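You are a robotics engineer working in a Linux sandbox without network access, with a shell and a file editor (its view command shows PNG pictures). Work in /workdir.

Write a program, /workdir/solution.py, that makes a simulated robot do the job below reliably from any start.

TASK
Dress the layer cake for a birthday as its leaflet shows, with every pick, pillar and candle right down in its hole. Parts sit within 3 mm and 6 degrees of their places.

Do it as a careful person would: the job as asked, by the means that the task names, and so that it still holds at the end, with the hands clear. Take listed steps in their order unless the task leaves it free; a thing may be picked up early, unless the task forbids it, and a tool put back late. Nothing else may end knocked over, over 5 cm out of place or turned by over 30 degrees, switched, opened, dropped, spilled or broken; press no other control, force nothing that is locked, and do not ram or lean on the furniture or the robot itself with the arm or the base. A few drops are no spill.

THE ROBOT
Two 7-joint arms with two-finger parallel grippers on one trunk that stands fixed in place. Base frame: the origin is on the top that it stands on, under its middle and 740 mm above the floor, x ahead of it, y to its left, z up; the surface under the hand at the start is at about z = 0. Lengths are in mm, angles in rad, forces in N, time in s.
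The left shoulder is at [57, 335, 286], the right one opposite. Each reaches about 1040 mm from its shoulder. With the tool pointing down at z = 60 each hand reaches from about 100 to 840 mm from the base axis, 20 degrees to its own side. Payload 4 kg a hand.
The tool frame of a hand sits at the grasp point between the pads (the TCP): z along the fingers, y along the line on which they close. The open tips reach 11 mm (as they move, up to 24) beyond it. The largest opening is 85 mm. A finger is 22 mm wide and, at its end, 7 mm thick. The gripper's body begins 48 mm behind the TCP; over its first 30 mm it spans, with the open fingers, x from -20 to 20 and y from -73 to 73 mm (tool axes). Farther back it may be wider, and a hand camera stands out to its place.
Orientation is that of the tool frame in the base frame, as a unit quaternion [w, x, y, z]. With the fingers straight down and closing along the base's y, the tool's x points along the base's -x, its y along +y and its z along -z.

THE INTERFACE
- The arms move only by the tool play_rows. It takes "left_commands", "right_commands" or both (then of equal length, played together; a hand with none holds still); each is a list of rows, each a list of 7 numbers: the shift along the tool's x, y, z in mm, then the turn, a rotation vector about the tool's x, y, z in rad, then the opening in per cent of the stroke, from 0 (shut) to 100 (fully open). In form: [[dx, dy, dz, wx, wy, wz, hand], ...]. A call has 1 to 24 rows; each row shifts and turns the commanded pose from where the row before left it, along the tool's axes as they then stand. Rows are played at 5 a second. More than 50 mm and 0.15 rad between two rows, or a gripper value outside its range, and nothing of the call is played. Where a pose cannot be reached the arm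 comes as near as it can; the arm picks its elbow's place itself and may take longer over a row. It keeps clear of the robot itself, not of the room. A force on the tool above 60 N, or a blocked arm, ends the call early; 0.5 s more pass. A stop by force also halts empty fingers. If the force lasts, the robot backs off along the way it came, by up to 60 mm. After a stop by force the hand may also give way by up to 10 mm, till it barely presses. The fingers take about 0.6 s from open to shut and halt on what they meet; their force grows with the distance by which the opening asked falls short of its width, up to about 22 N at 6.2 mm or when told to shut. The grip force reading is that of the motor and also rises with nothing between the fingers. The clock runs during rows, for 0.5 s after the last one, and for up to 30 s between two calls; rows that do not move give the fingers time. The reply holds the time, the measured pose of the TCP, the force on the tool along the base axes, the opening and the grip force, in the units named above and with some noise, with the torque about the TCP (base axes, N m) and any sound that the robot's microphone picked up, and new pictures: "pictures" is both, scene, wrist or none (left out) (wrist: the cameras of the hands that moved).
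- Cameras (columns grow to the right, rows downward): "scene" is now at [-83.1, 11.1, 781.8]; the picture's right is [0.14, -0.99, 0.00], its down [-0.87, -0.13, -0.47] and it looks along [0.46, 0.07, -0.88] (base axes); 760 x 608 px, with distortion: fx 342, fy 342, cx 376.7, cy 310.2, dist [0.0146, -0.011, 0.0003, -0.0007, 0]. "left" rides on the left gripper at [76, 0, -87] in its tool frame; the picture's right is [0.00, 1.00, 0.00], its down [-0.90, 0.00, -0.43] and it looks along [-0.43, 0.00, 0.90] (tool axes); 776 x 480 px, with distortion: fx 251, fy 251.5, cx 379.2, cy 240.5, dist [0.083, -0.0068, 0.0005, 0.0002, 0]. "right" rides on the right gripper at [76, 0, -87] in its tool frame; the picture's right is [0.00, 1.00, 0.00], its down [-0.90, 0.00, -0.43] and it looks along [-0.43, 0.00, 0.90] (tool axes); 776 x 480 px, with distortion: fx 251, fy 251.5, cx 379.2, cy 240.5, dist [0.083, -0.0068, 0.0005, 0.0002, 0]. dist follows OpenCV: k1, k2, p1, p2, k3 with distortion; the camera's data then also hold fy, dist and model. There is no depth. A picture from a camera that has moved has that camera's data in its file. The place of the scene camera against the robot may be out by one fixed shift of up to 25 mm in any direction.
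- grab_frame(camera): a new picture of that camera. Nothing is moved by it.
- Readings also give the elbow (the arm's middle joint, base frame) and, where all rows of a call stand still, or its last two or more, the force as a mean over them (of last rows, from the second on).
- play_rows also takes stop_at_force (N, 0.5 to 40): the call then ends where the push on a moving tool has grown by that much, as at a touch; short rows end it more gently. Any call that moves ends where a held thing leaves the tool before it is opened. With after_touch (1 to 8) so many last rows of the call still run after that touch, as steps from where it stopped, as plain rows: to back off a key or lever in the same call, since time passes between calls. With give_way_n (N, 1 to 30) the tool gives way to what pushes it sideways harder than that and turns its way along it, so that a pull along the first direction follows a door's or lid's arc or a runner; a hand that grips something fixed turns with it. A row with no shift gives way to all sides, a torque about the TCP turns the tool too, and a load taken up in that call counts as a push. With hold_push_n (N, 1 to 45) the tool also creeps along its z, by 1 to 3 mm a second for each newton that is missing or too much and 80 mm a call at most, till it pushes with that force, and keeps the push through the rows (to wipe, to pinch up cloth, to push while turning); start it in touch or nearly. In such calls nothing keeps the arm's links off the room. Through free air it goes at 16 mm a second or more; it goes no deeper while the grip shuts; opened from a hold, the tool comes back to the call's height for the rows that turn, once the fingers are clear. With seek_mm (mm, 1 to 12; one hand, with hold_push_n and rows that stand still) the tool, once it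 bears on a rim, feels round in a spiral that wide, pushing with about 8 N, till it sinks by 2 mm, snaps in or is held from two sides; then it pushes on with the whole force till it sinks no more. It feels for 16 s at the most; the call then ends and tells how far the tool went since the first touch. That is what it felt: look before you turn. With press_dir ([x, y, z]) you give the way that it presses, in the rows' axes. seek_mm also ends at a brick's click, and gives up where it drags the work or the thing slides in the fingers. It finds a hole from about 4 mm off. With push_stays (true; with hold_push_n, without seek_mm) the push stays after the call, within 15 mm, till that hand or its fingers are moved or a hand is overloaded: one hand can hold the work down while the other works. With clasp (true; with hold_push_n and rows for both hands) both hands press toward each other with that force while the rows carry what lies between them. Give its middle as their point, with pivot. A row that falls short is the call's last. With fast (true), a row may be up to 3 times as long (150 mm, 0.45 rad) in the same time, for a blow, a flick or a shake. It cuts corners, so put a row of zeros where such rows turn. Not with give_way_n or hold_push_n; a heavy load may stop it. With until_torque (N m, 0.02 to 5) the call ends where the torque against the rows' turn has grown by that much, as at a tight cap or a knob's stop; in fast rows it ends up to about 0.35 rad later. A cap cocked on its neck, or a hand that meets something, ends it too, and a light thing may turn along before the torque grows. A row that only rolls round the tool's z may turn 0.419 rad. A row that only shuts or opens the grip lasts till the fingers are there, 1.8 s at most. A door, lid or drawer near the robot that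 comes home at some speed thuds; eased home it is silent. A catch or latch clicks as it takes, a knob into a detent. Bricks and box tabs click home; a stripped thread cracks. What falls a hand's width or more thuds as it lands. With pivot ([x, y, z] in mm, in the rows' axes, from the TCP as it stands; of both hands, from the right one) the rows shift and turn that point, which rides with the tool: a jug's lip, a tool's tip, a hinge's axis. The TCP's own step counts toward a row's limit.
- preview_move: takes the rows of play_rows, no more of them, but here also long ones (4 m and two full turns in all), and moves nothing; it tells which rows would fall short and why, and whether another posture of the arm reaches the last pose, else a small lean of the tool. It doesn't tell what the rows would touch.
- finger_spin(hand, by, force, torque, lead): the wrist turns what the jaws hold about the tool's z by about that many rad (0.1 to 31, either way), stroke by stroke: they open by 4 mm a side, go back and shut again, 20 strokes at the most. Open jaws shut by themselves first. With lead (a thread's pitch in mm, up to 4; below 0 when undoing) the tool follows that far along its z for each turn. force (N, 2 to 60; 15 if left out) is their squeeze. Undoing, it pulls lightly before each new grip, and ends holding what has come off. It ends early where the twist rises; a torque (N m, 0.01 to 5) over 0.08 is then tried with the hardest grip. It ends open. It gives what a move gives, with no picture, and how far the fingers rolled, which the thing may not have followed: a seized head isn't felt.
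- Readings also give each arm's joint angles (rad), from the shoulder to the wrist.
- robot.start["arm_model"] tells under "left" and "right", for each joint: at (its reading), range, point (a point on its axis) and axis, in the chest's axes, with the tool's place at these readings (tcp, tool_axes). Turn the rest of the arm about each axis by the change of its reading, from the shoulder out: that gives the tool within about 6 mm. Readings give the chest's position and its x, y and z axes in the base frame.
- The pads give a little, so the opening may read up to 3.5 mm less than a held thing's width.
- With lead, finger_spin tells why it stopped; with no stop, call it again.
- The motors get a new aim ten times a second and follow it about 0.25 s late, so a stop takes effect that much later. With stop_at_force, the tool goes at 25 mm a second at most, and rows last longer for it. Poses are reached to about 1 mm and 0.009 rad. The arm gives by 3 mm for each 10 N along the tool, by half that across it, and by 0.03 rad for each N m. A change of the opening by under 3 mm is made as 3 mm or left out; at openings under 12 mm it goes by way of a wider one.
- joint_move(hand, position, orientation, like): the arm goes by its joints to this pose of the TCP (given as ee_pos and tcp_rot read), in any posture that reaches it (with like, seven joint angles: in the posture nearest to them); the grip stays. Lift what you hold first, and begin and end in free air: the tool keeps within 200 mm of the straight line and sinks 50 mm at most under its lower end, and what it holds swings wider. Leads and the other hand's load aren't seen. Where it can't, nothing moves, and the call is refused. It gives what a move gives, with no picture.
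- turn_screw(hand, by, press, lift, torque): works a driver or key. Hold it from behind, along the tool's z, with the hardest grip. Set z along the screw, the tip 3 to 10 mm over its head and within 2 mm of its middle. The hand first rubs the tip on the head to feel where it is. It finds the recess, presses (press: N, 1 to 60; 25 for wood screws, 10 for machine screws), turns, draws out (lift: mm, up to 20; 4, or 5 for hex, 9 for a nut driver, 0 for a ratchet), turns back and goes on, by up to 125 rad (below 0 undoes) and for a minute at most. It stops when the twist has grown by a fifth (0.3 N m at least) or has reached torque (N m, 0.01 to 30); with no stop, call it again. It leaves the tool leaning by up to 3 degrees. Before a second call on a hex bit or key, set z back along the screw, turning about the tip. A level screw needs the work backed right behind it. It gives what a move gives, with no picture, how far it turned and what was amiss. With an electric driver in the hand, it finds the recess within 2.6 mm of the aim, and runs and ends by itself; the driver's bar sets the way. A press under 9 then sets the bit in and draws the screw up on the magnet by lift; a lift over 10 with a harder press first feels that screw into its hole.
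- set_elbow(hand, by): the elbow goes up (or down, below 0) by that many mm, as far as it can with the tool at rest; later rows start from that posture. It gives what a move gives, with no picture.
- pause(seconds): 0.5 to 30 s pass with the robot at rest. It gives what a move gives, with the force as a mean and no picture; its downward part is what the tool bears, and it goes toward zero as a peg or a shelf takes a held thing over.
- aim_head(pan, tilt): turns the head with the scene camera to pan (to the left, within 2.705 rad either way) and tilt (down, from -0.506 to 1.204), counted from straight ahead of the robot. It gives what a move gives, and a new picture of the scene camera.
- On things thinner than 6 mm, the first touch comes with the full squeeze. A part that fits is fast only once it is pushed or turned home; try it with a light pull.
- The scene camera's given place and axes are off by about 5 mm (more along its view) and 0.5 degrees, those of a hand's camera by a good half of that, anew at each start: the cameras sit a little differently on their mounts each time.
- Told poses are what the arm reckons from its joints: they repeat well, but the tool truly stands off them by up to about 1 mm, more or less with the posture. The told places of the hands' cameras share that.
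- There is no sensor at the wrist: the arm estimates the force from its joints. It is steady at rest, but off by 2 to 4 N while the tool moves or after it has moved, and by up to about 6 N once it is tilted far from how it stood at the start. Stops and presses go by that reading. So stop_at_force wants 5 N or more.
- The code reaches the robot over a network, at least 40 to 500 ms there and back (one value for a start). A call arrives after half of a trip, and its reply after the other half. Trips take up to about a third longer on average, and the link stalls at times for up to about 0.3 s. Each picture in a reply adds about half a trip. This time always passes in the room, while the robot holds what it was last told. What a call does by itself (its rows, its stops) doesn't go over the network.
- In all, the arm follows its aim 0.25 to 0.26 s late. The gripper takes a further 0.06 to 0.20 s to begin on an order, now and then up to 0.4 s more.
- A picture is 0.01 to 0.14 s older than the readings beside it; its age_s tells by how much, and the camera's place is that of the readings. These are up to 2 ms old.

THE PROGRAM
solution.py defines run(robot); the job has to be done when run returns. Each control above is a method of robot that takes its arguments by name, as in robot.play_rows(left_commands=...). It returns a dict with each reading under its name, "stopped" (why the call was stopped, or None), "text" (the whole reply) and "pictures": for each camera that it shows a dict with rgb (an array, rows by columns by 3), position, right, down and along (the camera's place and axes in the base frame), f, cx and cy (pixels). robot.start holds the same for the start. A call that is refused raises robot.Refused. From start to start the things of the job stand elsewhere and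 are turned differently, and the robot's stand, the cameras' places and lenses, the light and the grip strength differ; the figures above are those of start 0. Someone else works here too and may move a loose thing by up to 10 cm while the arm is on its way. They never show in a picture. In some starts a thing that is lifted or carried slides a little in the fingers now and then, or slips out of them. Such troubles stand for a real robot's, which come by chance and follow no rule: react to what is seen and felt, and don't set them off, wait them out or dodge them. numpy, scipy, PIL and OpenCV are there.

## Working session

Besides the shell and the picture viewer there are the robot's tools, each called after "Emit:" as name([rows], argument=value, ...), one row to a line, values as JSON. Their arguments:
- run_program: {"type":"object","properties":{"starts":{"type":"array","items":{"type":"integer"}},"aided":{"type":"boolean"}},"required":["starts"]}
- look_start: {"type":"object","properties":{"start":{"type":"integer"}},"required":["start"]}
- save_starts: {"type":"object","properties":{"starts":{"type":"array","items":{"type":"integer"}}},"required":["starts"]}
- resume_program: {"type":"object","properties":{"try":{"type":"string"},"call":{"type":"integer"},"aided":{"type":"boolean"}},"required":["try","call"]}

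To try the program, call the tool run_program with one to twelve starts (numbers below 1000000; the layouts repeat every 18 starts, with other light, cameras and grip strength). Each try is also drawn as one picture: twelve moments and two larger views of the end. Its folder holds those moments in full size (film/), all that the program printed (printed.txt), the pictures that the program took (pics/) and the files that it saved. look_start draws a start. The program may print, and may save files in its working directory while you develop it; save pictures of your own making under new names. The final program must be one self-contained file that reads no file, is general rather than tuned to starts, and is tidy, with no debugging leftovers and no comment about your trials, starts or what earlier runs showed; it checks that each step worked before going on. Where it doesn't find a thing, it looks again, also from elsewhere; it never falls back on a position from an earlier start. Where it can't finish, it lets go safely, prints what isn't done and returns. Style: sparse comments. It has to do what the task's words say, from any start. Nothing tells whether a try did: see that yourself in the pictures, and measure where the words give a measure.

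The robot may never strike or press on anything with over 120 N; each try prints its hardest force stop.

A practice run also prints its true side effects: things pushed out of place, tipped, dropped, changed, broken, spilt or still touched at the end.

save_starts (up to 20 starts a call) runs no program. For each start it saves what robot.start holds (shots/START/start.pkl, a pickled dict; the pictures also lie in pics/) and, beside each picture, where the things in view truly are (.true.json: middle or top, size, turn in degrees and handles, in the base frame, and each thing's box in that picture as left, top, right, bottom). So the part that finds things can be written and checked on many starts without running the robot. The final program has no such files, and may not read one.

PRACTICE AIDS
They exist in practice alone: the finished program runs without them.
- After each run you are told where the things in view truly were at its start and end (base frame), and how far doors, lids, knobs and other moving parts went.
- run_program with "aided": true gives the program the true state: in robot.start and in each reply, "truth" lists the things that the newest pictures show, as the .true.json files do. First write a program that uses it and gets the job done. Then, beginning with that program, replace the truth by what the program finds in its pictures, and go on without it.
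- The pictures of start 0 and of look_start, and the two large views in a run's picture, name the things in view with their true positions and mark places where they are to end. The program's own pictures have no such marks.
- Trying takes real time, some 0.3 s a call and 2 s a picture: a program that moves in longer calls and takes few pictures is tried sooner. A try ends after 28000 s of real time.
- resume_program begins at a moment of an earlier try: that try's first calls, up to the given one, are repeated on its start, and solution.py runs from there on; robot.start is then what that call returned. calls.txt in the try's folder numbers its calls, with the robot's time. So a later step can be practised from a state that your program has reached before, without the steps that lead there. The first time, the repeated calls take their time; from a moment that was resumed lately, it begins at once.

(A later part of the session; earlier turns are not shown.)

```bash
cd /workdir && cat src/g_survey.py
```

```text
# ---------------------------------------------------------------- knowing the table

COUNTS = {PLATE: 1, BIG_RACK: 1, SMALL_RACK: 1, HEXAGON: 3, HIVE: 1, BEE: 6, PILLAR: 3, HOLDER: 3, CANDLE: 3}
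RACK_SEATS = {PILLAR: (BIG_RACK, grid((-52, 52), (-55, 0, 55), 7)),
              CANDLE: (SMALL_RACK, grid((-24, 24), (-50, 0, 50), 6))}
SURFACES = {CAKE: CAKE_TOP, PLATE: PLATE_TOP, BIG_RACK: 42, SMALL_RACK: 28}
SURE = 0.65
# A sign of a thing: its colour at some place and, once that is judged, the merit of its best pose.
Lead = collections.namedtuple("Lead", "kind place strength merit pose level")


class Survey:
    def __init__(self, robot):
        self.robot = robot
        self.things = [Thing(TRUNK, np.eye(4)), Thing(HEAD, np.eye(4))]
        self.arms = [Arm(robot, name, self.things) for name in ("left", "right")]
        self.arms[0].other, self.arms[1].other = self.arms[::-1]
        self.cameras = {name: Camera(name) for name in ("scene", "left", "right")}
        self.views = [View(camera, robot.start["pictures"][name], self.arms) for name, camera in self.cameras.items()]
        self.cake = self.leaflet = self.table = self.last_seen = None
        self.refuted = []

    def all(self, kind):
        return [thing for thing in self.things if thing.kind is kind]

    def around(self, *but):
        """The things that may hide others."""
        return [thing for thing in self.things if thing.kind is not HEAD and thing not in but]

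    def add(self, kind, pose):
        self.things.append(Thing(kind, pose))
        return self.things[-1]

    def snap(self, *arms):
        reply = arms[0].call("play_rows", pictures="wrist", **{arm.name + "_commands": [arm.stay()] for arm in arms})
        views = [View(self.cameras[arm.name], reply["pictures"][arm.name], self.arms) for arm in arms]
        record(self, views, reply)  #dev
        return views

    def overview(self):
        reply = self.robot.grab_frame(camera="scene")
        view = View(self.cameras["scene"], reply["pictures"]["scene"], self.arms)
        record(self, [view], reply)  #dev
        return view

    def clear_sight(self):
        """Gets the hands out of the scene camera's sight of the cake."""
        ends = [(-80, 0, 780), self.cake.centre + 250 * Z]
        for arm in self.arms:
            arm.make_way(np.vstack([balls_along(self.cake.centre, end, 110, 12) for end in ends]))

    def aim_camera(self, points, far, slant, arms=None, apart=(), but=(), roll=None):
        """Brings a free hand's camera to aim at the first point and show as many as may be of the others.

        It looks from about slant degrees off the vertical, and from elsewhere than the views in apart."""
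        busy = [arm.bulk(arm.q) for arm in self.arms if arm.held]
        target = points[0]
        lean, bearing, reach = combos(rad(np.arange(4, 75, 13)), rad(np.arange(0, 360, 30)), far * np.array([1, 1.2, 1.45]))
        back = heading(bearing) * np.sin(lean)[:, None] + Z * np.cos(lean)[:, None]
        eyes = target + back * reach[:, None]
        rays = unit(eyes[:, None] - points)[:, :, None] * np.geomspace(4, 200, 18)[:, None]
        probes = points[:, None] + rays
        seen = (distance(probes, self.around(*but), far=3.0) > 1).all(-1)
        for balls in busy:
            seen &= ball_gap(np.insert(probes, 3, 0, -1), balls) > 0
        cost = 1.5 * np.abs(lean - rad(slant)) + 3 * (reach / far - 1) + 3 * ~seen[:, 0]
        if busy:
            # White spikes show best against the cake.
            cost += 3 * (distance(points[:, None] - rays, [t for t in self.things if t.placed]).min(-1) > 0).mean(-1)
        for view in apart:
            cost += 4 * np.maximum((1.0 if busy else 0.6) - norm(back - unit(view.eye - target)), 0)
        rolls = rad(np.arange(0, 360, 30))
        cameras = frame(eyes[:, None], -back[:, None], heading(rolls)) @ turn("x", -0.36)
        x, y, z = np.moveaxis(apply(inv(cameras), points), -1, 0)
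        cost = cost[:, None] + 5 - 5 * ((np.abs(x) < 1.1 * z) & (np.abs(y + 0.35 * z) < 0.45 * z) & seen[:, None]).mean(-1)
        if roll is not None:
            cost = cost + 2 * np.abs(wrap(rolls - roll))
        order = np.argsort(cost.ravel())[:1500]
        poses, cost = (cameras @ inv(CAMERA_IN_HAND)).reshape(-1, 4, 4)[order], cost.ravel()[order]
        options = []
        for arm in arms or [arm for arm in self.arms if not arm.held]:
            hand = arm.hand(poses)[:, ::3]
            free = (height(hand) > TRAVEL_HEIGHT - 10) & (room(hand, arm.obstacles()) > 20)
            for balls in busy:
                free[free] = ball_gap(hand[free], np.vstack([balls[::2] + [0, 0, up, 0] for up in (-50, 0, 50, 100)])) > 30
            totals = cost[free] + 0.6 * arm.awkwardness(poses[free])
            options += [(total, arm, pose) for total, pose in zip(totals, poses[free]) if total < 25]
        failed = []
        for _, arm, pose in sorted(options, key=lambda option: option[0]):
            if len(failed) < 50 and sum(other is arm and norm(place - pose[:3, 3]) < 70 for other, place in failed) < 3:
                if arm.try_travel(pose[None], bool(busy)):
                    return arm
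                failed.append((arm, pose[:3, 3]))
        raise NoWay("there is no place to look from")

    def look(self, points, far=200, slant=20, **options):
        return self.snap(self.aim_camera(points, far, slant, **options))[0]

    def find_cake(self, view):
        """The cake's pose as one view from above tells it, the height included."""
        things = [thing for thing in self.around() if thing.kind in (TRUNK, LEAFLET)]
        poses = upright(*combos(np.arange(100, 650, 10.0), np.arange(-450, 450, 10.0), 0, 0))
        pose = poses[Evidence([view], things).vote(CAKE.dots[:2], poses).argmax()]
        doubt = np.array([20, 20, 20, 0.002, 0.002, 0.3])
        pose = fit(CAKE_SHAPE, pose, [view], things, doubt, spans=(12, 8, 6, 4, 3))[0]
        fits = [fit(CAKE, pose @ turn("z", yaw), [view], things, doubt / 4) for yaw in rad(np.arange(0, 120, 5.0))]
        return max(fits, key=lambda found: found[1] + len(rings_in(view, found[0], [])) / 9 * (found[1] > 0.45))[0]

    def find_leaflet(self, views):
        things = self.around(self.leaflet)
        yaw, ahead, aside = combos(rad(np.arange(-84, 85, 4.0)), np.arange(120, 420, 10.0), np.arange(-300, 301, 12.0))
        poses = shift(self.cake.pose[:3, 3]) @ turn("z", yaw) @ shift(stack(ahead, aside, 0))
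        pose = poses[Evidence(views, things).vote(LEAFLET.dots, poses, 3).argmax()]
        return fit(LEAFLET, pose, views, things, standing(20), exact=0, spans=(16, 12, 8, 6, 4, 3))[0]

    def find_table(self, views):
        """The work place: the table's grey top from its near, right corner to the wall and the next place."""
        fixed = [self.things[0], self.leaflet]
        reach = Floor(0, lambda cells: (distance(cells + 12 * Z, fixed) > -6) & (norm(cells) < 850))
        grey = Evidence(views, self.around()).share("table", 0, reach) > 0.6
        patches, _ = ndimage.label(ndimage.binary_opening(grey, iterations=4))
        wide = (patches > 0) & (np.bincount(patches.ravel())[patches] > 4000)
        axes = turn("z", yaw_of(self.leaflet.pose))
        corner = axes @ shift(np.percentile(apply(inv(axes), reach.points[wide[reach.inside]]), 0.5, axis=0))
        note("  table", corner[:3, 3], (inv(corner) @ self.cake.pose)[:3, 3])  #dev
        self.add(NEXT_PLACE, corner)
        work_place = [Thing(WORK_PLACE, corner)]
        return Floor(0, lambda cells: reach.inside & (distance(cells, work_place) < 0))

    def calibrate_hand(self, arm):
        views = []
        for far, slant, roll in ((220, 5, 0), (160, 30, 45), (170, 30, 90), (160, 17, 135), (170, 30, 180)):
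            top = apply(self.cake.pose, np.vstack([CAKE_TOP * Z, BEE_HOLES]))
            views.append(self.look(top, far, slant, arms=[arm], apart=views, roll=rad(90 + roll * arm.side)))
            if len(views) == 1:
                steps = np.arange(-30, 31, 2.0)
                poses = self.cake.pose @ shift(grid(steps, steps, 0))
                pose = poses[Evidence(views, []).vote(CAKE.dots[:2], poses).argmax()]
                self.cake.pose = fit(CAKE_SHAPE, pose, views, [], standing(8, 0.001), spans=(8, 6, 4, 3))[0]
        cake = max(self.cake.pose @ turn("z", rad([0, 60])), key=lambda pose: sum(len(rings_in(view, pose, [])) for view in views))
        doubt = np.r_[loose(4, 0.007), 20, 20, 0.3, 0.002, 0.002, 0.2]
        cake = calibrate(self.cameras[arm.name], views, cake, [], doubt)
        self.cake.pose = upright(cake[0, 3], cake[1, 3], 0, yaw_of(cake))
        self.cameras[arm.name].doubt = 1.0
        self.views += views

    def get_bearings(self):
        """Finds the cake, the leaflet and the table, and calibrates all cameras on the cake's holes."""
        def shift_camera(by):
            scene.camera.mount = shift(by @ scene.told[:3, :3]) @ scene.camera.mount

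        scene = self.overview()
        self.things[2:], self.views = [], [scene]
        first = self.find_cake(scene)
        shift_camera(-first[2, 3] * Z)
        first[2, 3] = 0
        self.cake = self.add(CAKE, first)
        self.cake.placed = True
        self.leaflet = self.add(LEAFLET, self.find_leaflet([scene]) @ shift(-15 * X))
        for arm in self.arms:
            self.calibrate_hand(arm)
        shift_camera(self.cake.pose[:3, 3] - first[:3, 3])
        calibrate(scene.camera, [scene], self.cake.pose, [], np.r_[loose(25, 0.006), loose(0.01, 1e-4)])
        scene.camera.doubt = 4.0
        self.clear_sight()
        self.views.append(self.overview())
        if self.track_cake(self.views[-1]):
            raise Trouble("the cake was moved while it was measured")
        self.leaflet.pose = self.find_leaflet(self.views)
        self.table = self.find_table(self.views)

    def track_cake(self, view):
        """Follows the cake, with all that is on it, if a view shows that it was moved; tells whether so."""
        def judge(pose):
            self.cake.move_to(pose)
            pose, match, count = fit(CAKE, pose, [view], self.around(self.cake), standing(5))
            return pose, match * count / (count + 30)

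        old = self.cake.pose
        best = stayed = judge(old)
        if stayed[1] < 0.42:
            steps = np.arange(-120, 121, 5.0)
            poses = shift(grid(steps, steps, 0)) @ old
            pose = poses[Evidence([view], self.things[:1]).vote(CAKE.dots[:2], poses).argmax()]
            pose = fit(CAKE_SHAPE, pose, [view], self.things[:1], standing(10), spans=(8, 6, 4, 3))[0]
            best = max((judge(pose @ turn("z", yaw)) for yaw in rad(np.arange(-60, 60, 5.0))), key=lambda pair: pair[1])
        pose, match = best if best[1] > stayed[1] + 0.12 else stayed
        change = untwist(inv(old) @ pose)
        moved = match > 0.33 and norm(change[:3]) > 8
        note("  cake %.2f %.2f" % (stayed[1], best[1]), change[:3], np.degrees(change[5]).round(1), "MOVED" * int(moved))  #dev
        self.cake.move_to(pose if moved else old)
        return moved

    def best_views(self, point, views, most=3):
        things = [thing for thing in self.around() if norm(thing.centre - point) > 12]
        near = point + np.vstack([np.eye(3), -np.eye(3)]) * 6
        sharp = np.array([view.shows(near, things).mean() * view.scale(point) for view in views])
        return [views[i] for i in np.argsort(-sharp)[:most] if sharp[i] > 0]

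    def missing(self):
        return [kind for kind, count in COUNTS.items() if len(self.all(kind)) < count]

    def seated(self, kind):
        """The parts that may stand in their rack."""
        rack_kind, seats = RACK_SEATS[kind]
        for seat in [seat for stand in self.all(rack_kind) for seat in apply(stand.pose, seats)]:
            things = [thing for thing in self.around() if norm(thing.pose[:3, 3] - seat) > 10]
            views = self.best_views(seat + kind.centre, self.views)
            if views and len(things) == len(self.around()):
                pose, match, count = fit(kind, shift(seat), views, things, standing(3, 0.01))
                vote = np.mean([agreement(kind, pose, view, things)[0] for view in views])
                yield Lead(kind, seat + kind.centre + 20 * Z, vote, (match + vote) / 2 * count / (count + 15), pose, None)

    def resting(self, kind, support, fresh):
        """The things that may rest on a support, or else on the table; those in the fresh views are judged."""
        floor, things = self.table, self.rivals(kind)
        if support:
            floor = Floor(support.pose[2, 3] + SURFACES[support.kind], lambda cells: distance(cells - Z, [support]) < 0)
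        evidence = Evidence(self.views, [thing for thing in things if thing.centre[2] > floor.level or not support])
        colour, radius, spot, _, rests = SPOTTING[kind]
        level = floor.level + (spot if rests[0][0] == 0 else min(radius, 9))
        found = []
        for place, strength in evidence.spots(colour, radius, level, floor)[:2 * COUNTS[kind] + 5]:
            sharp = evidence.sharpness(place + ring(0, radius / 2, 6)).mean(1)
            merit, pose = 0, None
            if sharp[-fresh:].max() > min(0.75, 9 / radius) and distance(place, found) > 1:
                merit, pose = identify(kind, place, floor.level, evidence, things)
                if merit > 0 and norm(floor.points[:, :2] - Thing(kind, pose).centre[:2]).min() > 4:
                    merit = 0
                found += [Thing(kind, pose)] * int(merit > 0.55)
            yield Lead(kind, place, strength * (0.3 if sharp.max() > 1 else 1), merit, pose, floor.level)

    def rivals(self, kind):
        """The things whose room a new one can't have; a holder gives way, as it may be a pillar's end."""
        return [thing for thing in self.around() if kind is not PILLAR or thing.kind is not HOLDER]

    def clashes(self, thing):
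        others = [other for other in self.rivals(thing.kind) if other is not thing]
        inside = distance(apply(thing.pose, thing.kind.balls[:, :3]), [t for t in others if t.kind not in SURFACES]) < -1
        return distance(thing.centre, others) < 2 or inside.mean() > 0.25

    def find(self, anywhere, fresh):
        """Adds the unknown things that the last, fresh views show; returns the leads that want a closer look."""
        open_leads = []
        for tier in ((PLATE, BIG_RACK), (SMALL_RACK, HEXAGON, HIVE), (BEE,), (PILLAR,), (HOLDER, CANDLE)):
            leads = []
            for kind in [kind for kind in tier if kind in self.missing()]:
                supports = [thing for thing in self.things if anywhere and kind in STEMS and thing.kind in SURFACES]
                leads += [lead for support in [None] + supports for lead in self.resting(kind, support, fresh)]
                leads += self.seated(kind) if kind in RACK_SEATS else []
            for lead in sorted(leads, key=lambda lead: -lead.merit):
                thing = Thing(lead.kind, lead.pose)
                doubts = sum(lead.kind is kind and norm(lead.place - place) < 25 for kind, place in self.refuted)
                if lead.merit > 0.2: note("  cand", lead.kind.name, round(lead.merit, 2), thing.centre.round(), lead.pose[2, 2].round(2))  #dev
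                if lead.merit > 0.36 + 0.15 * doubts and lead.kind in self.missing() and not self.clashes(thing):
                    thing.level, thing.merit = lead.level, lead.merit
                    thing.views = self.best_views(thing.centre, self.views)
                    self.things.append(thing)
            open_leads += leads
            self.things[:] = [t for t in self.things if t.kind is not HOLDER or t.placed or not self.clashes(t)]
        return [lead for lead in open_leads
                if lead.kind in self.missing() and lead.strength > 0 and distance(lead.place, self.around()) > 0]

    def explore(self, leads, tried):
        """Looks at the most promising place: one with a lead, or one that no view shows well."""
        points = self.table.points[::7] + 8 * Z
        points = points[distance(points, self.around()) > 5]
        weight = 1e-4 + np.exp(-(Evidence(self.views, self.around()).sharpness(points).max(0) / 0.45) ** 2)
        if self.last_seen is not None:
            weight *= 0.05 + 2 / (1 + (norm(points[:, :2] - self.last_seen[:2]) / 130) ** 3)
        points = np.vstack([points] + [lead.place for lead in leads])
        weight = np.append(weight, [600 * (lead.strength + lead.merit) ** 2 for lead in leads])
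        known = np.array([thing.centre for thing in self.things if thing.kind in COUNTS or thing is self.cake])
        weight /= (1 + (norm(points[:, None] - known).min(1) / 220) ** 4) * (1 + (norm(points) / 620) ** 8)
        for place in tried:
            weight *= 0.15 + 0.85 * ramp(norm(points - place), 20, 80)
        points = points[self.arms[0].random.choice(len(points), 300, p=weight / weight.sum())]
        apart = norm(points[:, None] - points)
        best = ((apart < 130).sum(1) + (apart < 10).sum(1)).argmax()
        tried.append(points[best])
        earlier = [view for view in self.views[-6:] if view.scale(points[best]) > 0.9]
        note("  explore", points[best].round(), [kind.name for kind in self.missing()])  #dev
        return self.look(np.vstack([points[best], points[apart[best] < 200][:40]]), 200, 10, apart=earlier)

    def search(self, kinds, looks, anywhere):
        """Looks round till all things of some kinds are known; tells whether they are."""
        tried, fresh = [], len(self.views)
        while True:
            leads = self.find(anywhere, fresh)
            if not set(kinds) & set(self.missing()) or len(tried) >= looks:
                return not set(kinds) & set(self.missing())
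            with contextlib.suppress(NoWay):
                view = self.explore(leads, tried)
                scene = self.overview()
                if self.track_cake(scene):
                    self.views = []
                self.review(view)
                self.views += [scene, view] if len(tried) % 4 == 0 or not self.views else [view]
            fresh = 1

    def forget(self, thing, place):
        """Gives up a thing that may now be near some place, and the pictures that show where it was."""
        self.things.remove(thing)
        self.last_seen, self.views = place, []

    def lose(self, thing):
        note("  lost", thing.kind.name, thing.centre)  #dev
        self.refuted.append((thing.kind, thing.centre))
        self.forget(thing, thing.centre)

    def review(self, view, *but):
        """Forgets the loose things that a view shows to be gone."""
        for thing in self.around(*but):
            if thing.kind in COUNTS and not thing.placed and view.scale(thing.centre) > 0.7:
                vote, shown = agreement(thing.kind, thing.pose, view, self.around(thing))
                if shown > 0.7 and vote < -0.8 + 0.6 * (thing.kind is HOLDER):
                    self.lose(thing)
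                elif shown > 0.5 and thing.merit < SURE and not self.reconsider(thing, view):
                    self.things.remove(thing)

    def reconsider(self, thing, view):
        """Tries all the ways in which a part may lie, with one more view; tells whether it is there."""
        if thing.level is None or thing.kind not in STEMS:
            return True
        things = self.around(thing)
        views = [view] + thing.views[:3] * int(agreement(thing.kind, thing.pose, view, things)[0] > -0.3)
        spot = apply(thing.pose, SPOTTING[thing.kind][2] * Z[None])[0]
        merit, pose = identify(thing.kind, spot, thing.level, Evidence(views, things), things, [thing.pose])
        note("  anew", thing.kind.name, thing.centre.round(), "%.2f -> %.2f" % (thing.merit, merit), change(thing.pose, pose, thing.kind) if merit else "")  #dev
        if merit > 0.28:
            thing.pose, thing.merit, thing.views = pose, merit, self.best_views(spot, views)
        return merit > 0.28

    def refit(self, thing, views, doubt=4.0):
        """Fits a thing to fresh views; tells whether they bear it out."""
        kind, things = thing.kind, self.around(thing)
        doubt = standing(doubt, 0.004 if thing.placed else 0.3)
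        pose, match, count = fit(kind, thing.pose, views, things, doubt)
        vote, shown = max((agreement(kind, pose, view, things) for view in views), key=lambda pair: pair[1])
        note("  refit", kind.name, "match %.2f n %d vote %.2f shown %.2f" % (match, count, vote, shown), change(thing.pose, pose, kind))  #dev
        if count < 20:
            return vote > -0.3
        unmoved = norm(Thing(kind, pose).centre - thing.centre) < 5
        familiar = unmoved and match > 0.5 and any(view.scale(thing.centre) > 0.9 for view in thing.views)
        thing.merit = max((match + vote) / 2, familiar * (thing.merit - 0.03))
        if match < 0.3 or thing.merit < 0.2 and not thing.placed:
            return False
        thing.views = views + thing.views[:2] if unmoved and not thing.placed else views
        thing.move_to(fit(kind, pose, thing.views, things, doubt, spans=(2, 1.2, 0.8))[0])
        return True

    def fit_grip(self, arm, views):
        """How a part sits in the hand, also after it has slid there, and how well the views bear that out."""
        kind, things = arm.held.kind, self.around(arm.held)
        grip = squared(kind, arm.grip, arm.width)
        pads = frame((finger_reach(arm.width) - 6) * Z, grip[:3, 2], np.cross(Y, grip[:3, 2]))
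        carriers = [view.tools[arm.name] @ pads for view in views]
        doubt = np.array([2, 0.5, 2, 0.03, 0.08, 0.005 if has_flats(kind, arm.width) else 0.1])
        rolls = (0, -0.12, 0.12, -0.24, 0.24, -0.36, 0.36) if is_askew(kind, arm.width) else (0,)
        across, along, pitch, roll = combos((0, -5, 5), (0, -5, 5, -10), (0, -0.25, 0.25), rolls)
        oddness = (across != 0) * 1 + (along != 0) + (pitch != 0) + (roll != 0)
        slides = shift(stack(across, 0, along)) @ turn("y", pitch) @ turn("x", roll)
        found = (0, grip, 0)
        for i in np.argsort(oddness)[:36]:
            if found[0] > 0.68 - 0.05 * oddness[i]:
                break
            pose, match, count = fit(SQUEEZED_HEXAGON if kind is HEXAGON else kind, slides[i] @ inv(pads) @ grip,
                                     views, things, doubt, carriers, len(views))
            if not i: first = match  #dev
            found = max(found, (match * count / (count + 5) - 0.03 * oddness[i], pads @ pose, count), key=lambda one: one[0])
        note("  grip", kind.name, "match %.2f (%.2f) n %d" % (found[0], first, found[2]), change(grip, found[1], kind), "w %.1f" % arm.width)  #dev
        return found[1], found[0]
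```

```bash
cd /workdir && cat src/f_plan.py
```

```text
# ---------------------------------------------------------------- choosing grips

# How far above its lower end the finger tips hold a part from the top, and its width there.
TOP_GRIP = {BEE: (33, 16), HOLDER: (21.5, 15), PILLAR: (70, 22), CANDLE: (31, 8),
            HIVE: (5, 32), HEXAGON: (14, 50), PLATE: (40, 12)}
# The stretches of the axis by which a lying part can be taken, and its width there.
STEMS = {BEE: [(4, 26, 4)], HOLDER: [(4, 18, 4), (21, 30, 15)], PILLAR: [(7, 35, 12), (42, 79, 16)],
         CANDLE: [(1, 48, 8)], HIVE: [(2, 22, 32)]}
# How far each part goes into what bears it.
DEPTH = {BEE: 26, PILLAR: 35, PLATE: 9.5, HEXAGON: 4.5, HIVE: 14, HOLDER: 18, CANDLE: 12}
# How much wider than a part the fingers open.
PLAY = 9
CAMERA_IN_HAND = frame(np.array([76.4, 0, -86.7]), (-0.4305, 0, 0.9025), Y)


def has_flats(kind, width):
    """Whether pads that are so far apart lie on faces of a part, and so set its turn about its axis."""
    return kind is HEXAGON or kind is BEE and width > 12


def is_askew(kind, width):
    """Whether the pads bear on the edges of a bee's body."""
    return kind is BEE and width > TOP_GRIP[BEE][1] + 0.3


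def squared(kind, grip, width):
    """A part's pose in the hand as flat pads leave it: midway between them, with its axis along them."""
    level = (finger_reach(width) * Z - 6 * Z - grip[:3, 3]) @ grip[:3, 2]
    held, axis = apply(grip, level * Z[None])[0] * [1, 0, 1], grip[:3, 2] * [1, 0, 1]
    return frame(held, axis, np.cross(Y, axis) if has_flats(kind, width) else grip[:3, 0]) @ shift(-level * Z)


def top_grips(kind, tilts=(0,)):
    """Poses of the tool in the part's frame, and how poor each hold is."""
    level, width = TOP_GRIP[kind]
    count = kind.symmetry if kind in (BEE, HEXAGON) else 24
    roll, tilt = combos(np.arange(count) * 2 * np.pi / count, rad(tilts))
    inset = 4 + 8 * np.abs(np.sin(tilt))
    return (turn("z", roll) @ shift(Z * (level + inset + 3 * np.abs(tilt))[:, None]) @ turn("y", np.pi + tilt)
            @ shift(Z * (inset - finger_reach(width))[:, None])), 5 * np.abs(tilt)


def side_grips(thing, low, high, width):
    """Poses of the tool across a stretch of a part's stem, no lower than the table allows, and how poor each hold is."""
    pitches = rad(np.arange(-60, 91, 7.5)) - wrap(np.arcsin(thing.pose[2, 2].clip(-1, 1)), rad(7.5))
    roll, pitch, level, depth = combos(rad(np.arange(-180, 180, 7.5)), pitches, np.linspace(low - 6, high, 20), (4, 7, 10, 13))
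    poses = (frame(thing.pose[:3, 3], thing.pose[:3, 2], Z + 1e-3 * X) @ turn("z", roll) @ shift(level[:, None] * Z)
             @ turn("y", pitch - np.pi / 2) @ shift((depth - finger_reach(width))[:, None] * Z))
    poses, pitch, level, depth = (values[poses[:, 2, 2] < -0.45] for values in (poses, pitch, level, depth))
    back = (height(place_balls(poses, hand_balls(width + PLAY)[:PAD_BALLS])) - 0.4).clip(max=0) / poses[:, 2, 2]
    poses, along = poses @ shift(-back[:, None] * Z), np.arange(low + 0.5, high) - level[:, None]
    across, behind = along * np.cos(pitch)[:, None], (depth - back)[:, None] - along * np.sin(pitch)[:, None]
    contact = (((np.abs(across) < 10) & (behind < 35)) * ramp(behind, 1, 7)).sum(1)
    cost = 14 / contact.clip(1) + 2 * (1 + poses[:, 2, 2]) + np.abs(poses[:, 2, 1])
    keep = np.flatnonzero((contact > 3.5) & ((back < 3) | (depth == 4)))
    keep = keep[np.argsort(cost[keep] + 3 * np.random.default_rng(thing.failures).random(len(keep)))[:2500]]
    poses, cost = poses[keep], cost[keep]
    wider = [Thing(Kind("", [solid]), thing.pose) for solid in thing.kind.solids if solid.half[0] > width / 2 + 1]
    free = np.minimum(*(room(place_balls(poses, hand_balls(width + extra)), wider, 5.0) for extra in (0, PLAY)))
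    poses, cost = poses[free > 1.2], (cost + 1.5 / free.clip(1))[free > 1.2]
    return np.concatenate([poses, poses @ turn("z", np.pi)]), np.tile(cost, 2)


def receiving_grips(kind, grip, width):
    """The top grips that one hand can take while the other holds the part with a grip of some width."""
    grips, giver = top_grips(kind)[0], place_balls(inv(grip), hand_balls(round(width)))
    for back, extra in ((0, 0), (0, 2 * PLAY), (15, 2 * PLAY)):
        grips = grips[ball_gap(place_balls(grips @ shift(-back * Z), hand_balls(TOP_GRIP[kind][1] + extra)), giver) > 1.5]
    return grips


def lane(poses, width, things):
    """The clearance of the hand on its way down to each of the poses, and in closing there; the tips may graze the table."""
    opened = place_balls(poses, hand_balls(width + PLAY))
    gaps = [room(place_balls(poses, hand_balls(width)[:PAD_BALLS]), things, 15.0), 15 * height(opened)]
    return np.min(gaps + [room(opened + [0, 0, up, 0], things, 15.0) for up in (0, 25, 70)], 0)


def is_hidden(point, poses, things):
    """Whether things stand between a point and the camera of a hand at each of the poses."""
    eyes = (poses @ CAMERA_IN_HAND)[:, None, :3, 3]
    return distance(point + unit(eyes - point) * np.arange(15, 100, 8.0)[:, None], things).min(1) < 6


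def rank(arms, thing, poses, costs, width):
    """The arms and grips that have room at a part, about the best first."""
    down = poses[:, 2, 2] < -0.45
    poses, costs = poses[down], costs[down]
    unseen = ramp(apply(inv(poses), thing.centre[None])[:, 0, 0], 0, -10)
    costs = costs + 0.6 * unseen + 0.3 * arms[0].random.random(len(poses))
    costs = costs + 0.5 * np.array([arm.awkwardness(poses) for arm in arms])
    order = np.argsort(costs.min(0))[:(costs.min(0) < 25).sum()]
    things, waiting = arms[0].obstacles(thing), []
    for first in range(0, len(order), 150):
        batch = order[first:first + 150]
        hidden = is_hidden(thing.centre, shift(35 * Z) @ poses[batch], things)
        for i, gap, extra in zip(batch, lane(poses[batch], width, things), 0.5 * hidden):
            waiting += [(cost + extra + 6 / gap, i, arm.name) for cost, arm in zip(costs[:, i], arms) if gap > 1 and cost < 25]
        waiting.sort()
        bound = costs[:, batch[-1]].min() + 0.8 if first + 150 < len(order) else np.inf
        while waiting and waiting[0][0] < bound:
            _, i, name = waiting.pop(0)
            yield next(arm for arm in arms if arm.name == name), poses[i]


def pick_plans(arms, thing, seat):
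    """Arms, grips and widths for a part, and whether it can then be placed, handed over or only moved."""
    def from_top(tilts):
        poses, costs = top_grips(kind, tilts)
        for arm, pose in rank(arms, thing, thing.pose @ poses, costs, TOP_GRIP[kind][1]):
            fits = len(placings(arm, inv(pose) @ thing.pose, thing, seat))
            yield arm, pose, TOP_GRIP[kind][1], "place" if fits else "move"

    def from_side(group):
        for low, high, width in STEMS.get(kind, ()) if group else ():
            for arm, pose in itertools.islice(rank(group, thing, *side_grips(thing, low, high, width), width), 200):
                fits = arm in givers and len(receiving_grips(kind, inv(pose) @ thing.pose, width))
                yield arm, pose, width, "hand over" if fits else "move"

    kind, makeshifts = thing.kind, []
    givers = [arm for arm in arms if len(placings(arm.other, inv(top_grips(kind)[0][0]), thing, seat))]
    for plan in itertools.chain(from_top([0, -15, 15, -30, 30]), from_side(givers), from_top([-45, 45, -60, 60])):
        if plan[-1] == "move":
            makeshifts.append(plan)
        else:
            yield plan
    yield from makeshifts
    yield from from_side([arm for arm in arms if arm not in givers])


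def crampedness(spots, thing, things):
    """How poor some places on the table are for taking a part from."""
    gaps = distance(spots + 10 * Z, things, far=200.0) - thing.kind.radius
    stands = norm(np.abs(spots[:, :2]) - shoulder(1)[:2])
    return ramp(norm(spots), 420, 720) * 3 + 6 * (ramp(spots[:, 0], 240, -200) + ramp(stands, 260, 60) + ramp(gaps, 60, -20))


def pushes(thing, things, table):
    """The shifts, best first, that take a part over the table to where it has more room."""
    bearing, far = combos(rad(np.arange(0, 360, 15)), (30, 55, 80, 110))
    shifts = heading(bearing) * far[:, None]
    gaps = room(place_balls(shift(np.linspace(0, 1, 10)[:, None, None] * shifts) @ thing.pose, thing.kind.balls), things)
    ends = thing.centre * [1, 1, 0] + shifts
    off_table = np.array([norm(table.points[::3] - end).min() for end in (ends + 30 * heading(bearing))])
    costs = crampedness(ends, thing, things) + far / 60 + (gaps[0].clip(max=1) - gaps.min(0)).clip(0) / 1.5
    return [shifts[i] for i in np.argsort(costs + np.random.default_rng(thing.failures).random(len(costs))) if off_table[i] < 15]


def push_plans(arms, thing, table):
    """Arms and ways on which shut fingers come down behind a part, push it and leave."""
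    things, hand = arms[0].obstacles(thing), hand_balls(0)
    bearing, lean, roll = combos(rad(np.arange(0, 360, 20)), rad([5, 20, 35, 48, 60]), rad(np.arange(0, 360, 30)))
    tools = turn("z", bearing) @ turn("y", np.pi + lean) @ turn("z", roll)
    pads = place_balls(tools, hand[:PAD_BALLS])
    low = pads[..., 2:3] < height(pads)[:, None, None] + 7
    foot = (pads[..., :3] * low).sum(1) / low.sum(1)
    spot = apply(thing.pose, SPOTTING[thing.kind][2] * Z[None])[0]
    tools = shift((spot - foot) * [1, 1, 0] + (2.5 - height(pads))[:, None] * Z) @ tools
    tools = tools[height(place_balls(tools, hand[PAD_BALLS:])) > 4]
    costs = np.array([arm.awkwardness(tools) for arm in arms])
    tools, costs = tools[costs.min(0) < 25], costs[:, costs.min(0) < 25]
    for push in pushes(thing, things, table)[:40]:
        backs = np.arange(10, 80, 4.0)
        clear = room(place_balls(shift(-backs[:, None, None] * unit(push)) @ tools, hand[::2]), [thing], 6.0) > 4
        back = backs[clear.argmax(0)]
        start = shift(-back[:, None] * unit(push)) @ tools
        ways = shift(np.array([35 * Z, 0 * Z, push + 4 * unit(push), push + 35 * Z]))[:, None] @ start
        ways = np.concatenate([ways[:1] @ shift(-70 * Z), ways, ways[-1:] @ shift(-70 * Z)])
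        gaps = room(place_balls(ways[:3], hand), [thing], 15.0).min(0) - 1
        for pose in [*ways, *(ways[1:] + ways[:-1]) / 2]:
            gaps[gaps > 1.5] = np.minimum(gaps[gaps > 1.5], room(place_balls(pose[gaps > 1.5], hand), things, 15.0))
        raking = (-tools[:, :3, 2] @ unit(push)).clip(0)
        totals = 0.5 * costs + back / 20 + 4 * raking ** 2 + 6 / gaps.clip(0.1) + 50 * ((gaps <= 1.5) | ~clear.any(0))
        for a, i in zip(*np.unravel_index(np.argsort(totals, None)[:min(8, (totals < 25).sum())], totals.shape)):
            yield arms[a], ways[:, i]


def placings(arm, grip, thing, seat):
    """The poses, best first, in which an arm that has this grip can hold a part on its seat."""
    count = thing.kind.symmetry or 24
    poses = seat @ turn("z", np.arange(count) * 2 * np.pi / count) @ inv(grip)
    things = arm.obstacles(thing)
    gaps = lane(poses, TOP_GRIP[thing.kind][1], things)
    hidden = is_hidden(seat[:3, 3] + DEPTH[thing.kind] * Z, poses, things)
    costs = arm.awkwardness(poses) + 8 / gaps.clip(0.1) + 2 * hidden
    return poses[np.argsort(costs)[:(costs < 30).sum()]]


def meetings(giver, taker, grips, cake):
    """Poses of both hands at which the taker can get the part from the giver, best first."""
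    count = 8000
    parts = twist(np.c_[giver.random.uniform((200, -220, 170), (480, 220, 330), (count, 3)),
                        Rotation.random(count, giver.random).as_rotvec()])
    gives, takes = parts @ inv(giver.grip), parts @ grips[giver.random.integers(len(grips), size=count)]
    keep = ((gives[:, 2, 2] < 0.1) & (takes[:, 2, 2] < 0.1) & ((takes[:, 1, 2] - gives[:, 1, 2]) * giver.side > 0.8)
            & (distance(parts[:, :3, 3], giver.obstacles(), far=80.0) > 70))
    parts, gives, takes = parts[keep], gives[keep], takes[keep]
    cost = (giver.awkwardness(gives) + taker.awkwardness(takes) + parts[:, 2, 3] / 200
            + ramp(norm(parts[:, :2, 3] - cake.pose[:2, 3]), 160, 110))
    return [(gives[i], takes[i]) for i in np.argsort(cost)[:60]]
```

```bash
cd /workdir && cat src/h_job.py
```

```text
# ---------------------------------------------------------------- the job

def seats(kind, mouths, yaw=0.0):
    return upright(*(mouths - DEPTH[kind] * Z).T, np.arctan2(mouths[:, 1], mouths[:, 0]) + yaw)


# The leaflet's steps: the kind of part, what bears it, and its poses on that.
STEPS = [(BEE, CAKE, seats(BEE, BEE_HOLES, np.pi / 2)),
         (PILLAR, CAKE, seats(PILLAR, PILLAR_HOLES + 0.6 * Z)),
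         (PLATE, CAKE, seats(PLATE, grid(0, 0, CAKE_TOP + 51.6), np.pi / 3)),
         (HEXAGON, PLATE, seats(HEXAGON, CELLS + 4.5 * Z)),
         (HIVE, PLATE, seats(HIVE, grid(0, 0, 73))),
         (HOLDER, HEXAGON, seats(HOLDER, grid(0, 0, HEX_TOP))),
         (CANDLE, HOLDER, seats(CANDLE, grid(0, 0, 33)))]
# The openings by which the fingers close on a soft cake.
GENTLY = (52, 48.5, 45)
# Where to try, around the measured place, for a hole that was missed.
PROBES = np.vstack([np.zeros((2, 3)), ring(0, 1.2, 4)])
HOVER = 25


def misplacement(kind, pose, seat):
    """How far a part is off its seat, where 1 is the most that may pass."""
    middle = shift(kind.centre)
    error = untwist(inv(seat @ middle) @ pose @ middle)
    note("  off", error[:3], np.degrees(error[3:]))  #dev
    lean = 0.055 if kind in (PLATE, HEXAGON) else 0.17
    return max(norm(error[:2]) / 3, abs(error[2]) / 2.8, norm(error[3:5]) / lean, bool(kind.symmetry) * abs(error[5]) / 0.09)


class Job(Survey):
    seat_in_doubt = False

    def confirm(self, thing, view):
        """Measures a loose part and its neighbours anew."""
        there = self.refit(thing, [view])
        if thing.merit < SURE - 0.1 and thing.level is not None and thing.kind in STEMS:
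            there = self.reconsider(thing, view)
        if not there:
            for stand in self.all(BIG_RACK) + self.all(SMALL_RACK):
                if distance(thing.pose[:3, 3], [stand]) < -3:
                    self.things.remove(stand)
            self.lose(thing)
            raise Trouble(f"the {thing.kind.name} is not where it was")
        known = len(self.things)
        self.review(view, thing)
        if len(self.things) < known:
            self.views.append(view)
            self.find(False, 1)
        for other in self.around(thing):
            if other.kind in COUNTS and not other.placed and distance(thing.centre, [other]) < 50:
                self.refit(other, [view], 2.0)

    def inspect(self, thing):
        """Looks at a part till it has been seen well from two sides."""
        for _ in range(2):
            close = [view for view in thing.views if view.scale(thing.centre) > 0.9]
            ways = np.array([unit(view.eye - thing.centre) for view in close]).reshape(-1, 3)
            if close and (thing.kind not in STEMS or thing.merit > SURE - 0.1 and (ways @ ways.T).min() < 0.92):
                return
            near = np.vstack([thing.centre, apply(thing.pose, thing.kind.balls[::5, :3])])
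            self.confirm(thing, self.look(near, 170, 25, apart=close, but=[thing]))

    def pick(self, thing, seat):
        """Takes a part up; returns the arm that has it. One that can't be had where it lies is pushed away."""
        with contextlib.suppress(NoWay):
            self.inspect(thing)
        stubborn = thing.level == 0 and thing.failures % 4 == 0
        for arm, goal, width, use in () if stubborn else pick_plans(self.arms, thing, seat):
            arm.opening = width + PLAY
            if arm.try_travel(np.array([arm.above(goal, 75), goal])):
                break
        else:
            self.push_free(thing)
            raise Trouble(f"the {thing.kind.name} can't be gripped where it is")
        planned = inv(goal) @ thing.pose
        note("  plan", arm.name, use, "w", width, "gap %.1f" % lane(goal, width, arm.obstacles(thing)), goal[:3, 2], planned[:3, 3], planned[:3, 2])  #dev
        for level in (75, 35):
            arm.move(shift(level * Z) @ goal, 20, stop_at_force=10)
            self.confirm(thing, self.snap(arm)[0])
            goal = follow(goal, planned, thing)
            if lane(goal, width, arm.obstacles(thing)) < 0.3 or norm(untwist(inv(arm.pose) @ goal)[3:]) > 0.25:
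                raise NoWay(f"the {thing.kind.name} lies otherwise than it seemed")
        arm.move(shift(12 * Z) @ goal, 5, stop_at_force=7)
        aim = arm.settle(goal, 12, 0.7)
        arm.follow(line(arm.aim, aim, 2.5), stop_at_force=6)
        arm.settle(goal, 0, 0.35, 2)
        for opening in GENTLY if thing.kind is HEXAGON else [0]:
            arm.set_opening(opening)
        note("  closed", arm.width, untwist(inv(goal) @ arm.pose)[:3], arm.force, truth(thing))  #dev
        if not max(width - 5, 2) < arm.width < width + 4 and thing.kind is not HEXAGON:
            arm.set_opening(width + PLAY)
            raise Trouble(f"the fingers missed the {thing.kind.name}")
        arm.hold(thing, use)
        arm.follow(line(aim, shift(45 * Z) @ aim, 8))
        arm.rise()
        self.check_hold(arm)
        return arm

    def push_free(self, thing):
        """Pushes a part out of a corner of the table with shut fingers."""
        for arm, way in push_plans(self.arms, thing, self.table) if thing.level == 0 else ():
            arm.opening = 0
            if arm.try_travel(np.array([arm.above(way[0]), *way])):
                break
        else:
            raise NoWay(f"the {thing.kind.name} can't be got at")
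        note("  push", arm.name, way[2][:3, 2], way[3][:3, 3] - way[2][:3, 3])  #dev
        arm.move(way[0], 20, stop_at_force=10)
        self.confirm(thing, self.snap(arm)[0])
        if room(arm.hand(way[2]), [thing]) < 1:
            raise NoWay(f"the {thing.kind.name} lies otherwise than it seemed")
        try:
            arm.follow(polyline([arm.pose, way[1], shift(15 * Z) @ way[2]], 8), stop_at_force=8)
            aim = arm.settle(way[2], 15, 0.8)
            arm.follow(line(arm.aim, aim, 2.5), stop_at_force=6)
            self.forget(thing, thing.centre + way[3][:3, 3] - way[2][:3, 3])
            arm.follow(line(aim, aim @ inv(way[2]) @ way[3], 4), stop_at_force=6)
        finally:
            lifted = shift((way[1][2, 3] - arm.pose[2, 3]) * Z) @ arm.pose
            arm.follow(polyline([arm.pose, lifted, lifted @ shift(-70 * Z)], 15))

    def check_hold(self, arm):
        thing = arm.held
        gone = arm.width < 2
        if thing.kind is HEXAGON:
            views = self.snap(arm)
            gone = (agreement(HEXAGON, thing.pose, views[0], self.around(thing))[0] < 0
                    and self.fit_grip(arm, views)[1] < 0.45)
        if gone:
            note("  GONE", truth(thing))  #dev
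            arm.held = None
            self.forget(thing, thing.centre)
            raise Trouble(f"the {thing.kind.name} has left the fingers")

    def measure_grip(self, arm, views):
        grip, match = self.fit_grip(arm, views)
        if match < 0.3 + 0.1 * (arm.held.kind is HEXAGON):
            raise Trouble(f"the {arm.held.kind.name} can't be made out in the hand")
        arm.grip, arm.held.pose = grip, arm.pose @ grip

    def hand_over(self, giver):
        thing, taker = giver.held, giver.other
        width = TOP_GRIP[thing.kind][1]

        def grips():
            free = receiving_grips(thing.kind, giver.grip, giver.width)
            if not len(free):
                raise NoWay(f"the other hand can't get at the {thing.kind.name}")
            return free

        def ways(give, take):
            return np.array([give, give @ shift(-70 * Z)]), np.array([take @ shift(-60 * Z), take])

        taker.opening = width + 2 * PLAY
        for give, take in meetings(giver, taker, grips(), self.cake):
            out, into = ways(give, take)
            if taker.posture_for(into) is not None and giver.try_travel(out):
                break
        else:
            raise NoWay("the hands find no place to meet")
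        if not taker.try_travel(into, True):
            taker.travel(into)
            giver.travel(out, True)
        for standoff in (30, 0):
            self.check_hold(giver)
            self.measure_grip(giver, self.snap(taker, giver))
            options = thing.pose @ grips()
            take = options[norm(untwist(inv(take) @ options)[:, 3:]).argmin()]
            taker.move(take @ shift(-standoff * Z), 6, stop_at_force=8)
        taker.settle(take, 0, 0.7)
        taker.set_opening(0)
        note("  taken", taker.width, taker.force, giver.force, truth(thing))  #dev
        if taker.width < width - 6:
            taker.set_opening(width + 2 * PLAY)
            raise Trouble(f"the {taker.name} hand missed the {thing.kind.name}")
        giver.held = None
        giver.set_opening(giver.width + 14)
        taker.hold(thing, "place")
        giver.move(giver.pose @ shift(-70 * Z), 15)
        self.check_hold(taker)
        return taker

    def align(self, view, base):
        """Shifts a view so that it shows a thing where that is known to be."""
        seen = fit(base.kind, base.pose, [view], self.around(base), loose(1.5, 0.001), spans=(3, 2, 1.2, 0.8))[0]
        view.told = shift(base.pose[:3, 3] - seen[:3, 3]) @ view.told
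        note("  side off", base.pose[:3, 3] - seen[:3, 3])  #dev

    def both_views(self, arm, base):
        """Pictures from both hands, made to agree on the thing that is to bear a part."""
        own, side = self.snap(arm, arm.other)
        if not self.refit(base, [own], 1.0):
            raise Trouble(f"the {base.kind.name} is not where it was")
        self.align(side, base)
        return [own, side]

    def sight(self, arm, base, seat):
        """Measures the held part and its seat; returns the hand's pose with the part on that."""
        self.measure_grip(arm, self.both_views(arm, base))
        return nearest(arm.held, base.pose @ seat) @ inv(arm.grip)

    def line_up(self, arm, base, seat, goal):
        thing = arm.held
        for _ in range(3):
            arm.move(shift((DEPTH[thing.kind] + HOVER) * Z) @ goal, 8)
            last, goal = goal, self.sight(arm, base, seat)
            if lane(goal, TOP_GRIP[thing.kind][1], arm.obstacles()) < 0:
                raise Trouble(f"the {thing.kind.name} has slid in the fingers")
            step = untwist(inv(last) @ goal)
            if norm(step[:3]) < 2 and norm(step[3:]) < 0.04:
                break
        return goal

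    def insert(self, arm, base, seat):
        thing = arm.held
        kind, depth = thing.kind, DEPTH[thing.kind]
        goals = placings(arm, arm.grip, thing, base.pose @ seat)
        if not any(arm.try_travel(np.array([arm.above(goal, depth + 60), goal])) for goal in goals):
            raise NoWay(f"the {kind.name} can't be brought to its place")
        self.check_hold(arm)
        own = self.snap(arm)[0]
        if not self.refit(base, [own]):
            raise Trouble(f"the {base.kind.name} is not where it was")
        goal = nearest(thing, base.pose @ seat) @ inv(arm.grip)
        arm.move(shift((depth + HOVER) * Z) @ goal, 5, stop_at_force=8)
        mouth = (base.pose @ seat)[:3, 3] + depth * Z
        self.aim_camera(mouth + np.array([14, 5, 22, 32, 42])[:, None] * Z, 160, 56, apart=[own], but=[thing])
        self.seat_in_doubt = True
        for probe in PROBES:
            goal = self.line_up(arm, base, seat, goal)
            arm.move(shift(probe + (depth + 5) * Z) @ goal, 5)
            aim = arm.settle(shift(probe) @ goal, depth + 5, 0.35)
            note("  tip", truth(thing))  #dev
            if arm.lower(aim, depth, kind is HEXAGON) < 2.1:
                return self.release(arm)
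            arm.follow(line(arm.aim, shift((depth + 12) * Z) @ aim, 6))
            if is_askew(kind, arm.width):
                arm.use = "move"
                break
        raise Trouble(f"the {kind.name} does not go into its place")

    def release(self, arm):
        thing, arm.held = arm.held, None
        thing.views, thing.level = [], None
        arm.set_opening(max(arm.width, TOP_GRIP[thing.kind][1]) + PLAY)
        arm.follow(line(arm.aim, shift(45 * Z) @ arm.aim, 9))

    def check_seat(self, kind, base, seat, views):
        """Notes what the views show on a seat; tells whether that is its part, right down."""
        goal = base.pose @ seat
        supposed = [thing for thing in self.all(kind) if not thing.placed and norm(thing.pose[:3, 3] - goal[:3, 3]) < 30]
        for thing in supposed:
            self.forget(thing, thing.centre)
        merit, pose = 0, goal
        for up in np.arange(0, DEPTH[kind] + 3, 4.5):
            if merit < 0.55:
                found, match, count = fit(kind, shift(up * Z) @ goal, views, self.around(), loose(2, 0.08), exact=2)
                merit, pose = max((merit, pose), (match * count / (count + 8) - 0.05 * (up > 0), found), key=lambda one: one[0])
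        note("  seated %.2f n %d" % (merit, count), truth(Thing(kind, pose)))  #dev
        if merit < 0.33:
            return False
        thing = self.add(kind, pose)
        thing.failures = sum(other.failures for other in supposed)
        if misplacement(kind, pose, goal) < 0.95 + 0.05 * thing.failures:
            thing.pose, thing.placed = upright(*pose[:2, 3], goal[2, 3], yaw_of(pose)), True
            base.riders.append(thing)
            self.seat_in_doubt = False
        return thing.placed

    def check_seat_again(self, kind, base, seat):
        self.seat_in_doubt = False
        near = apply(base.pose @ seat, np.vstack([kind.centre + DEPTH[kind] / 2 * Z, kind.balls[::5, :3]]))
        loose_parts = [thing for thing in self.all(kind) if not thing.placed]
        views = [self.look(near, 170, 30, but=loose_parts)]
        self.refit(base, views)
        views.append(self.look(near, 170, 50, apart=views, but=loose_parts))
        self.align(views[1], base)
        return self.check_seat(kind, base, seat, views)

    def put_down(self, arm):
        """Lays the held part on a free place of the table."""
        thing = arm.held
        spots = self.table.points[::23]
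        costs = norm(spots - self.cake.pose[:3, 3]) / 150 + crampedness(spots, thing, arm.obstacles())
        lying = shift(-thing.centre) @ thing.pose
        if arm.pose[2, 2] > -0.45:
            lying = turn("y", np.pi) @ arm.grip
        parts = shift(spots[np.argsort(costs)[:30]])[:, None] @ turn("z", rad(np.arange(0, 360, 30))) @ lying
        poses = parts.reshape(-1, 4, 4) @ inv(arm.grip)
        poses = shift((0.5 - height(arm.hand(poses[0]))) * Z) @ poses
        poses = poses[room(arm.hand(poses), arm.obstacles()) > 15]
        for goal in poses[np.argsort(arm.awkwardness(poses))[:30]]:
            if arm.try_travel(np.array([arm.above(goal), goal])):
                arm.move(shift(15 * Z) @ goal, 5, stop_at_force=8)
                arm.play(line(arm.aim, goal, 1.5), stop_at_force=5)
                self.forget(thing, thing.centre)
                self.release(arm)
                return arm.rise()
        raise NoWay(f"there is no free place for the {thing.kind.name}")

    def recover(self):
        """Brings both hands into free air and out of the scene camera's sight of the cake."""
        for arm in self.arms:
            if arm.other.held and norm(arm.other.held.centre - arm.pose[:3, 3]) < 55:
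                arm.move(arm.pose @ shift(-70 * Z), 15)
        for arm in self.arms:
            arm.rise()
            if arm.held:
                self.check_hold(arm)
        if self.cake:
            self.clear_sight()

    def choose(self, kind):
        """The part to take next: one that has got onto the cake, or else the one with the most room."""
        if kind in self.missing():
            self.search([kind, RACK_SEATS.get(kind, [kind])[0]], 16, True)
        parts = [thing for thing in self.all(kind) if not thing.placed]
        if not parts:
            self.refuted.clear()
            raise Trouble(f"no {kind.name} is to be seen")
        thing = max(parts, key=lambda part: (distance(part.centre, self.around(part)) - 100 * part.failures
                                             + 600 * (part.centre[2] > CAKE_TOP - 10)))
        note("==", kind.name, truth(thing))  #dev
        thing.failures += 1
        return thing

    def mount(self, kind, base, seat):
        self.views = [self.overview()]
        self.track_cake(self.views[0])
        arm = next((arm for arm in self.arms if arm.held), None)
        if not arm and self.seat_in_doubt and self.check_seat_again(kind, base, seat):
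            return
        arm = arm or self.pick(self.choose(kind), base.pose @ seat)
        arm.tries += 1
        if arm.use == "move" or arm.tries > 2:
            self.put_down(arm)
            raise Trouble(f"the {kind.name} has to be gripped anew")
        if arm.use == "hand over":
            arm = self.hand_over(arm)
        self.insert(arm, base, seat)
        if not self.check_seat(kind, base, seat, self.both_views(arm, base)):
            raise Trouble(f"the {kind.name} does not sit in its place")

    def insist(self, action, tries):
        """Tries a step till it works, and leaves the hands in free air."""
        for _ in range(tries):
            try:
                for arm in self.arms:
                    arm.rise()
                return action()
            except (Trouble, ValueError, IndexError) as trouble:
                last = trouble
                note("!! ", trouble if isinstance(trouble, Trouble) else traceback.format_exc())  #dev
            for _ in range(3):
                with contextlib.suppress(Trouble):
                    self.recover()
                    break
        raise Trouble(last)

    def finish(self):
        """Leaves both hands empty and clear of the cake."""
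        for arm in self.arms:
            if arm.held:
                self.put_down(arm)
        self.recover()


def follow(goal, planned, thing):
    """The grip that keeps its place on a part whose pose has been measured anew."""
    part = thing.pose if thing.kind.symmetry else frame(thing.pose[:3, 3], thing.pose[:3, 2], (goal @ planned)[:3, 0])
    moved = part @ inv(planned)
    return shift(Z * max(goal[2, 3] - moved[2, 3], 0) * (goal[2, 3] < 32)) @ moved


def nearest(thing, seat):
    """The seat, turned by the part's symmetry to where the part stands now."""
    angle = yaw_of(inv(seat) @ thing.pose)
    return seat @ turn("z", angle - (wrap(angle, 2 * np.pi / thing.kind.symmetry) if thing.kind.symmetry else 0))


def run(robot):
    job = Job(robot)
    watch(job)  #dev
    done = 0
    try:
        job.insist(job.get_bearings, 4)
        job.insist(lambda: job.search(COUNTS, 14, False), 3)
        surveyed(job)  #dev
        for kind, bearer, poses in STEPS:
            for base in job.all(bearer):
                for seat in poses:
                    job.insist(lambda: job.mount(kind, base, seat), 16)
            done += 1
    except Trouble as trouble:
        print(f"Not done: {', '.join(step[0].name for step in STEPS[done:])} ({trouble}).")
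    with contextlib.suppress(Trouble):
        job.insist(job.finish, 3)
```

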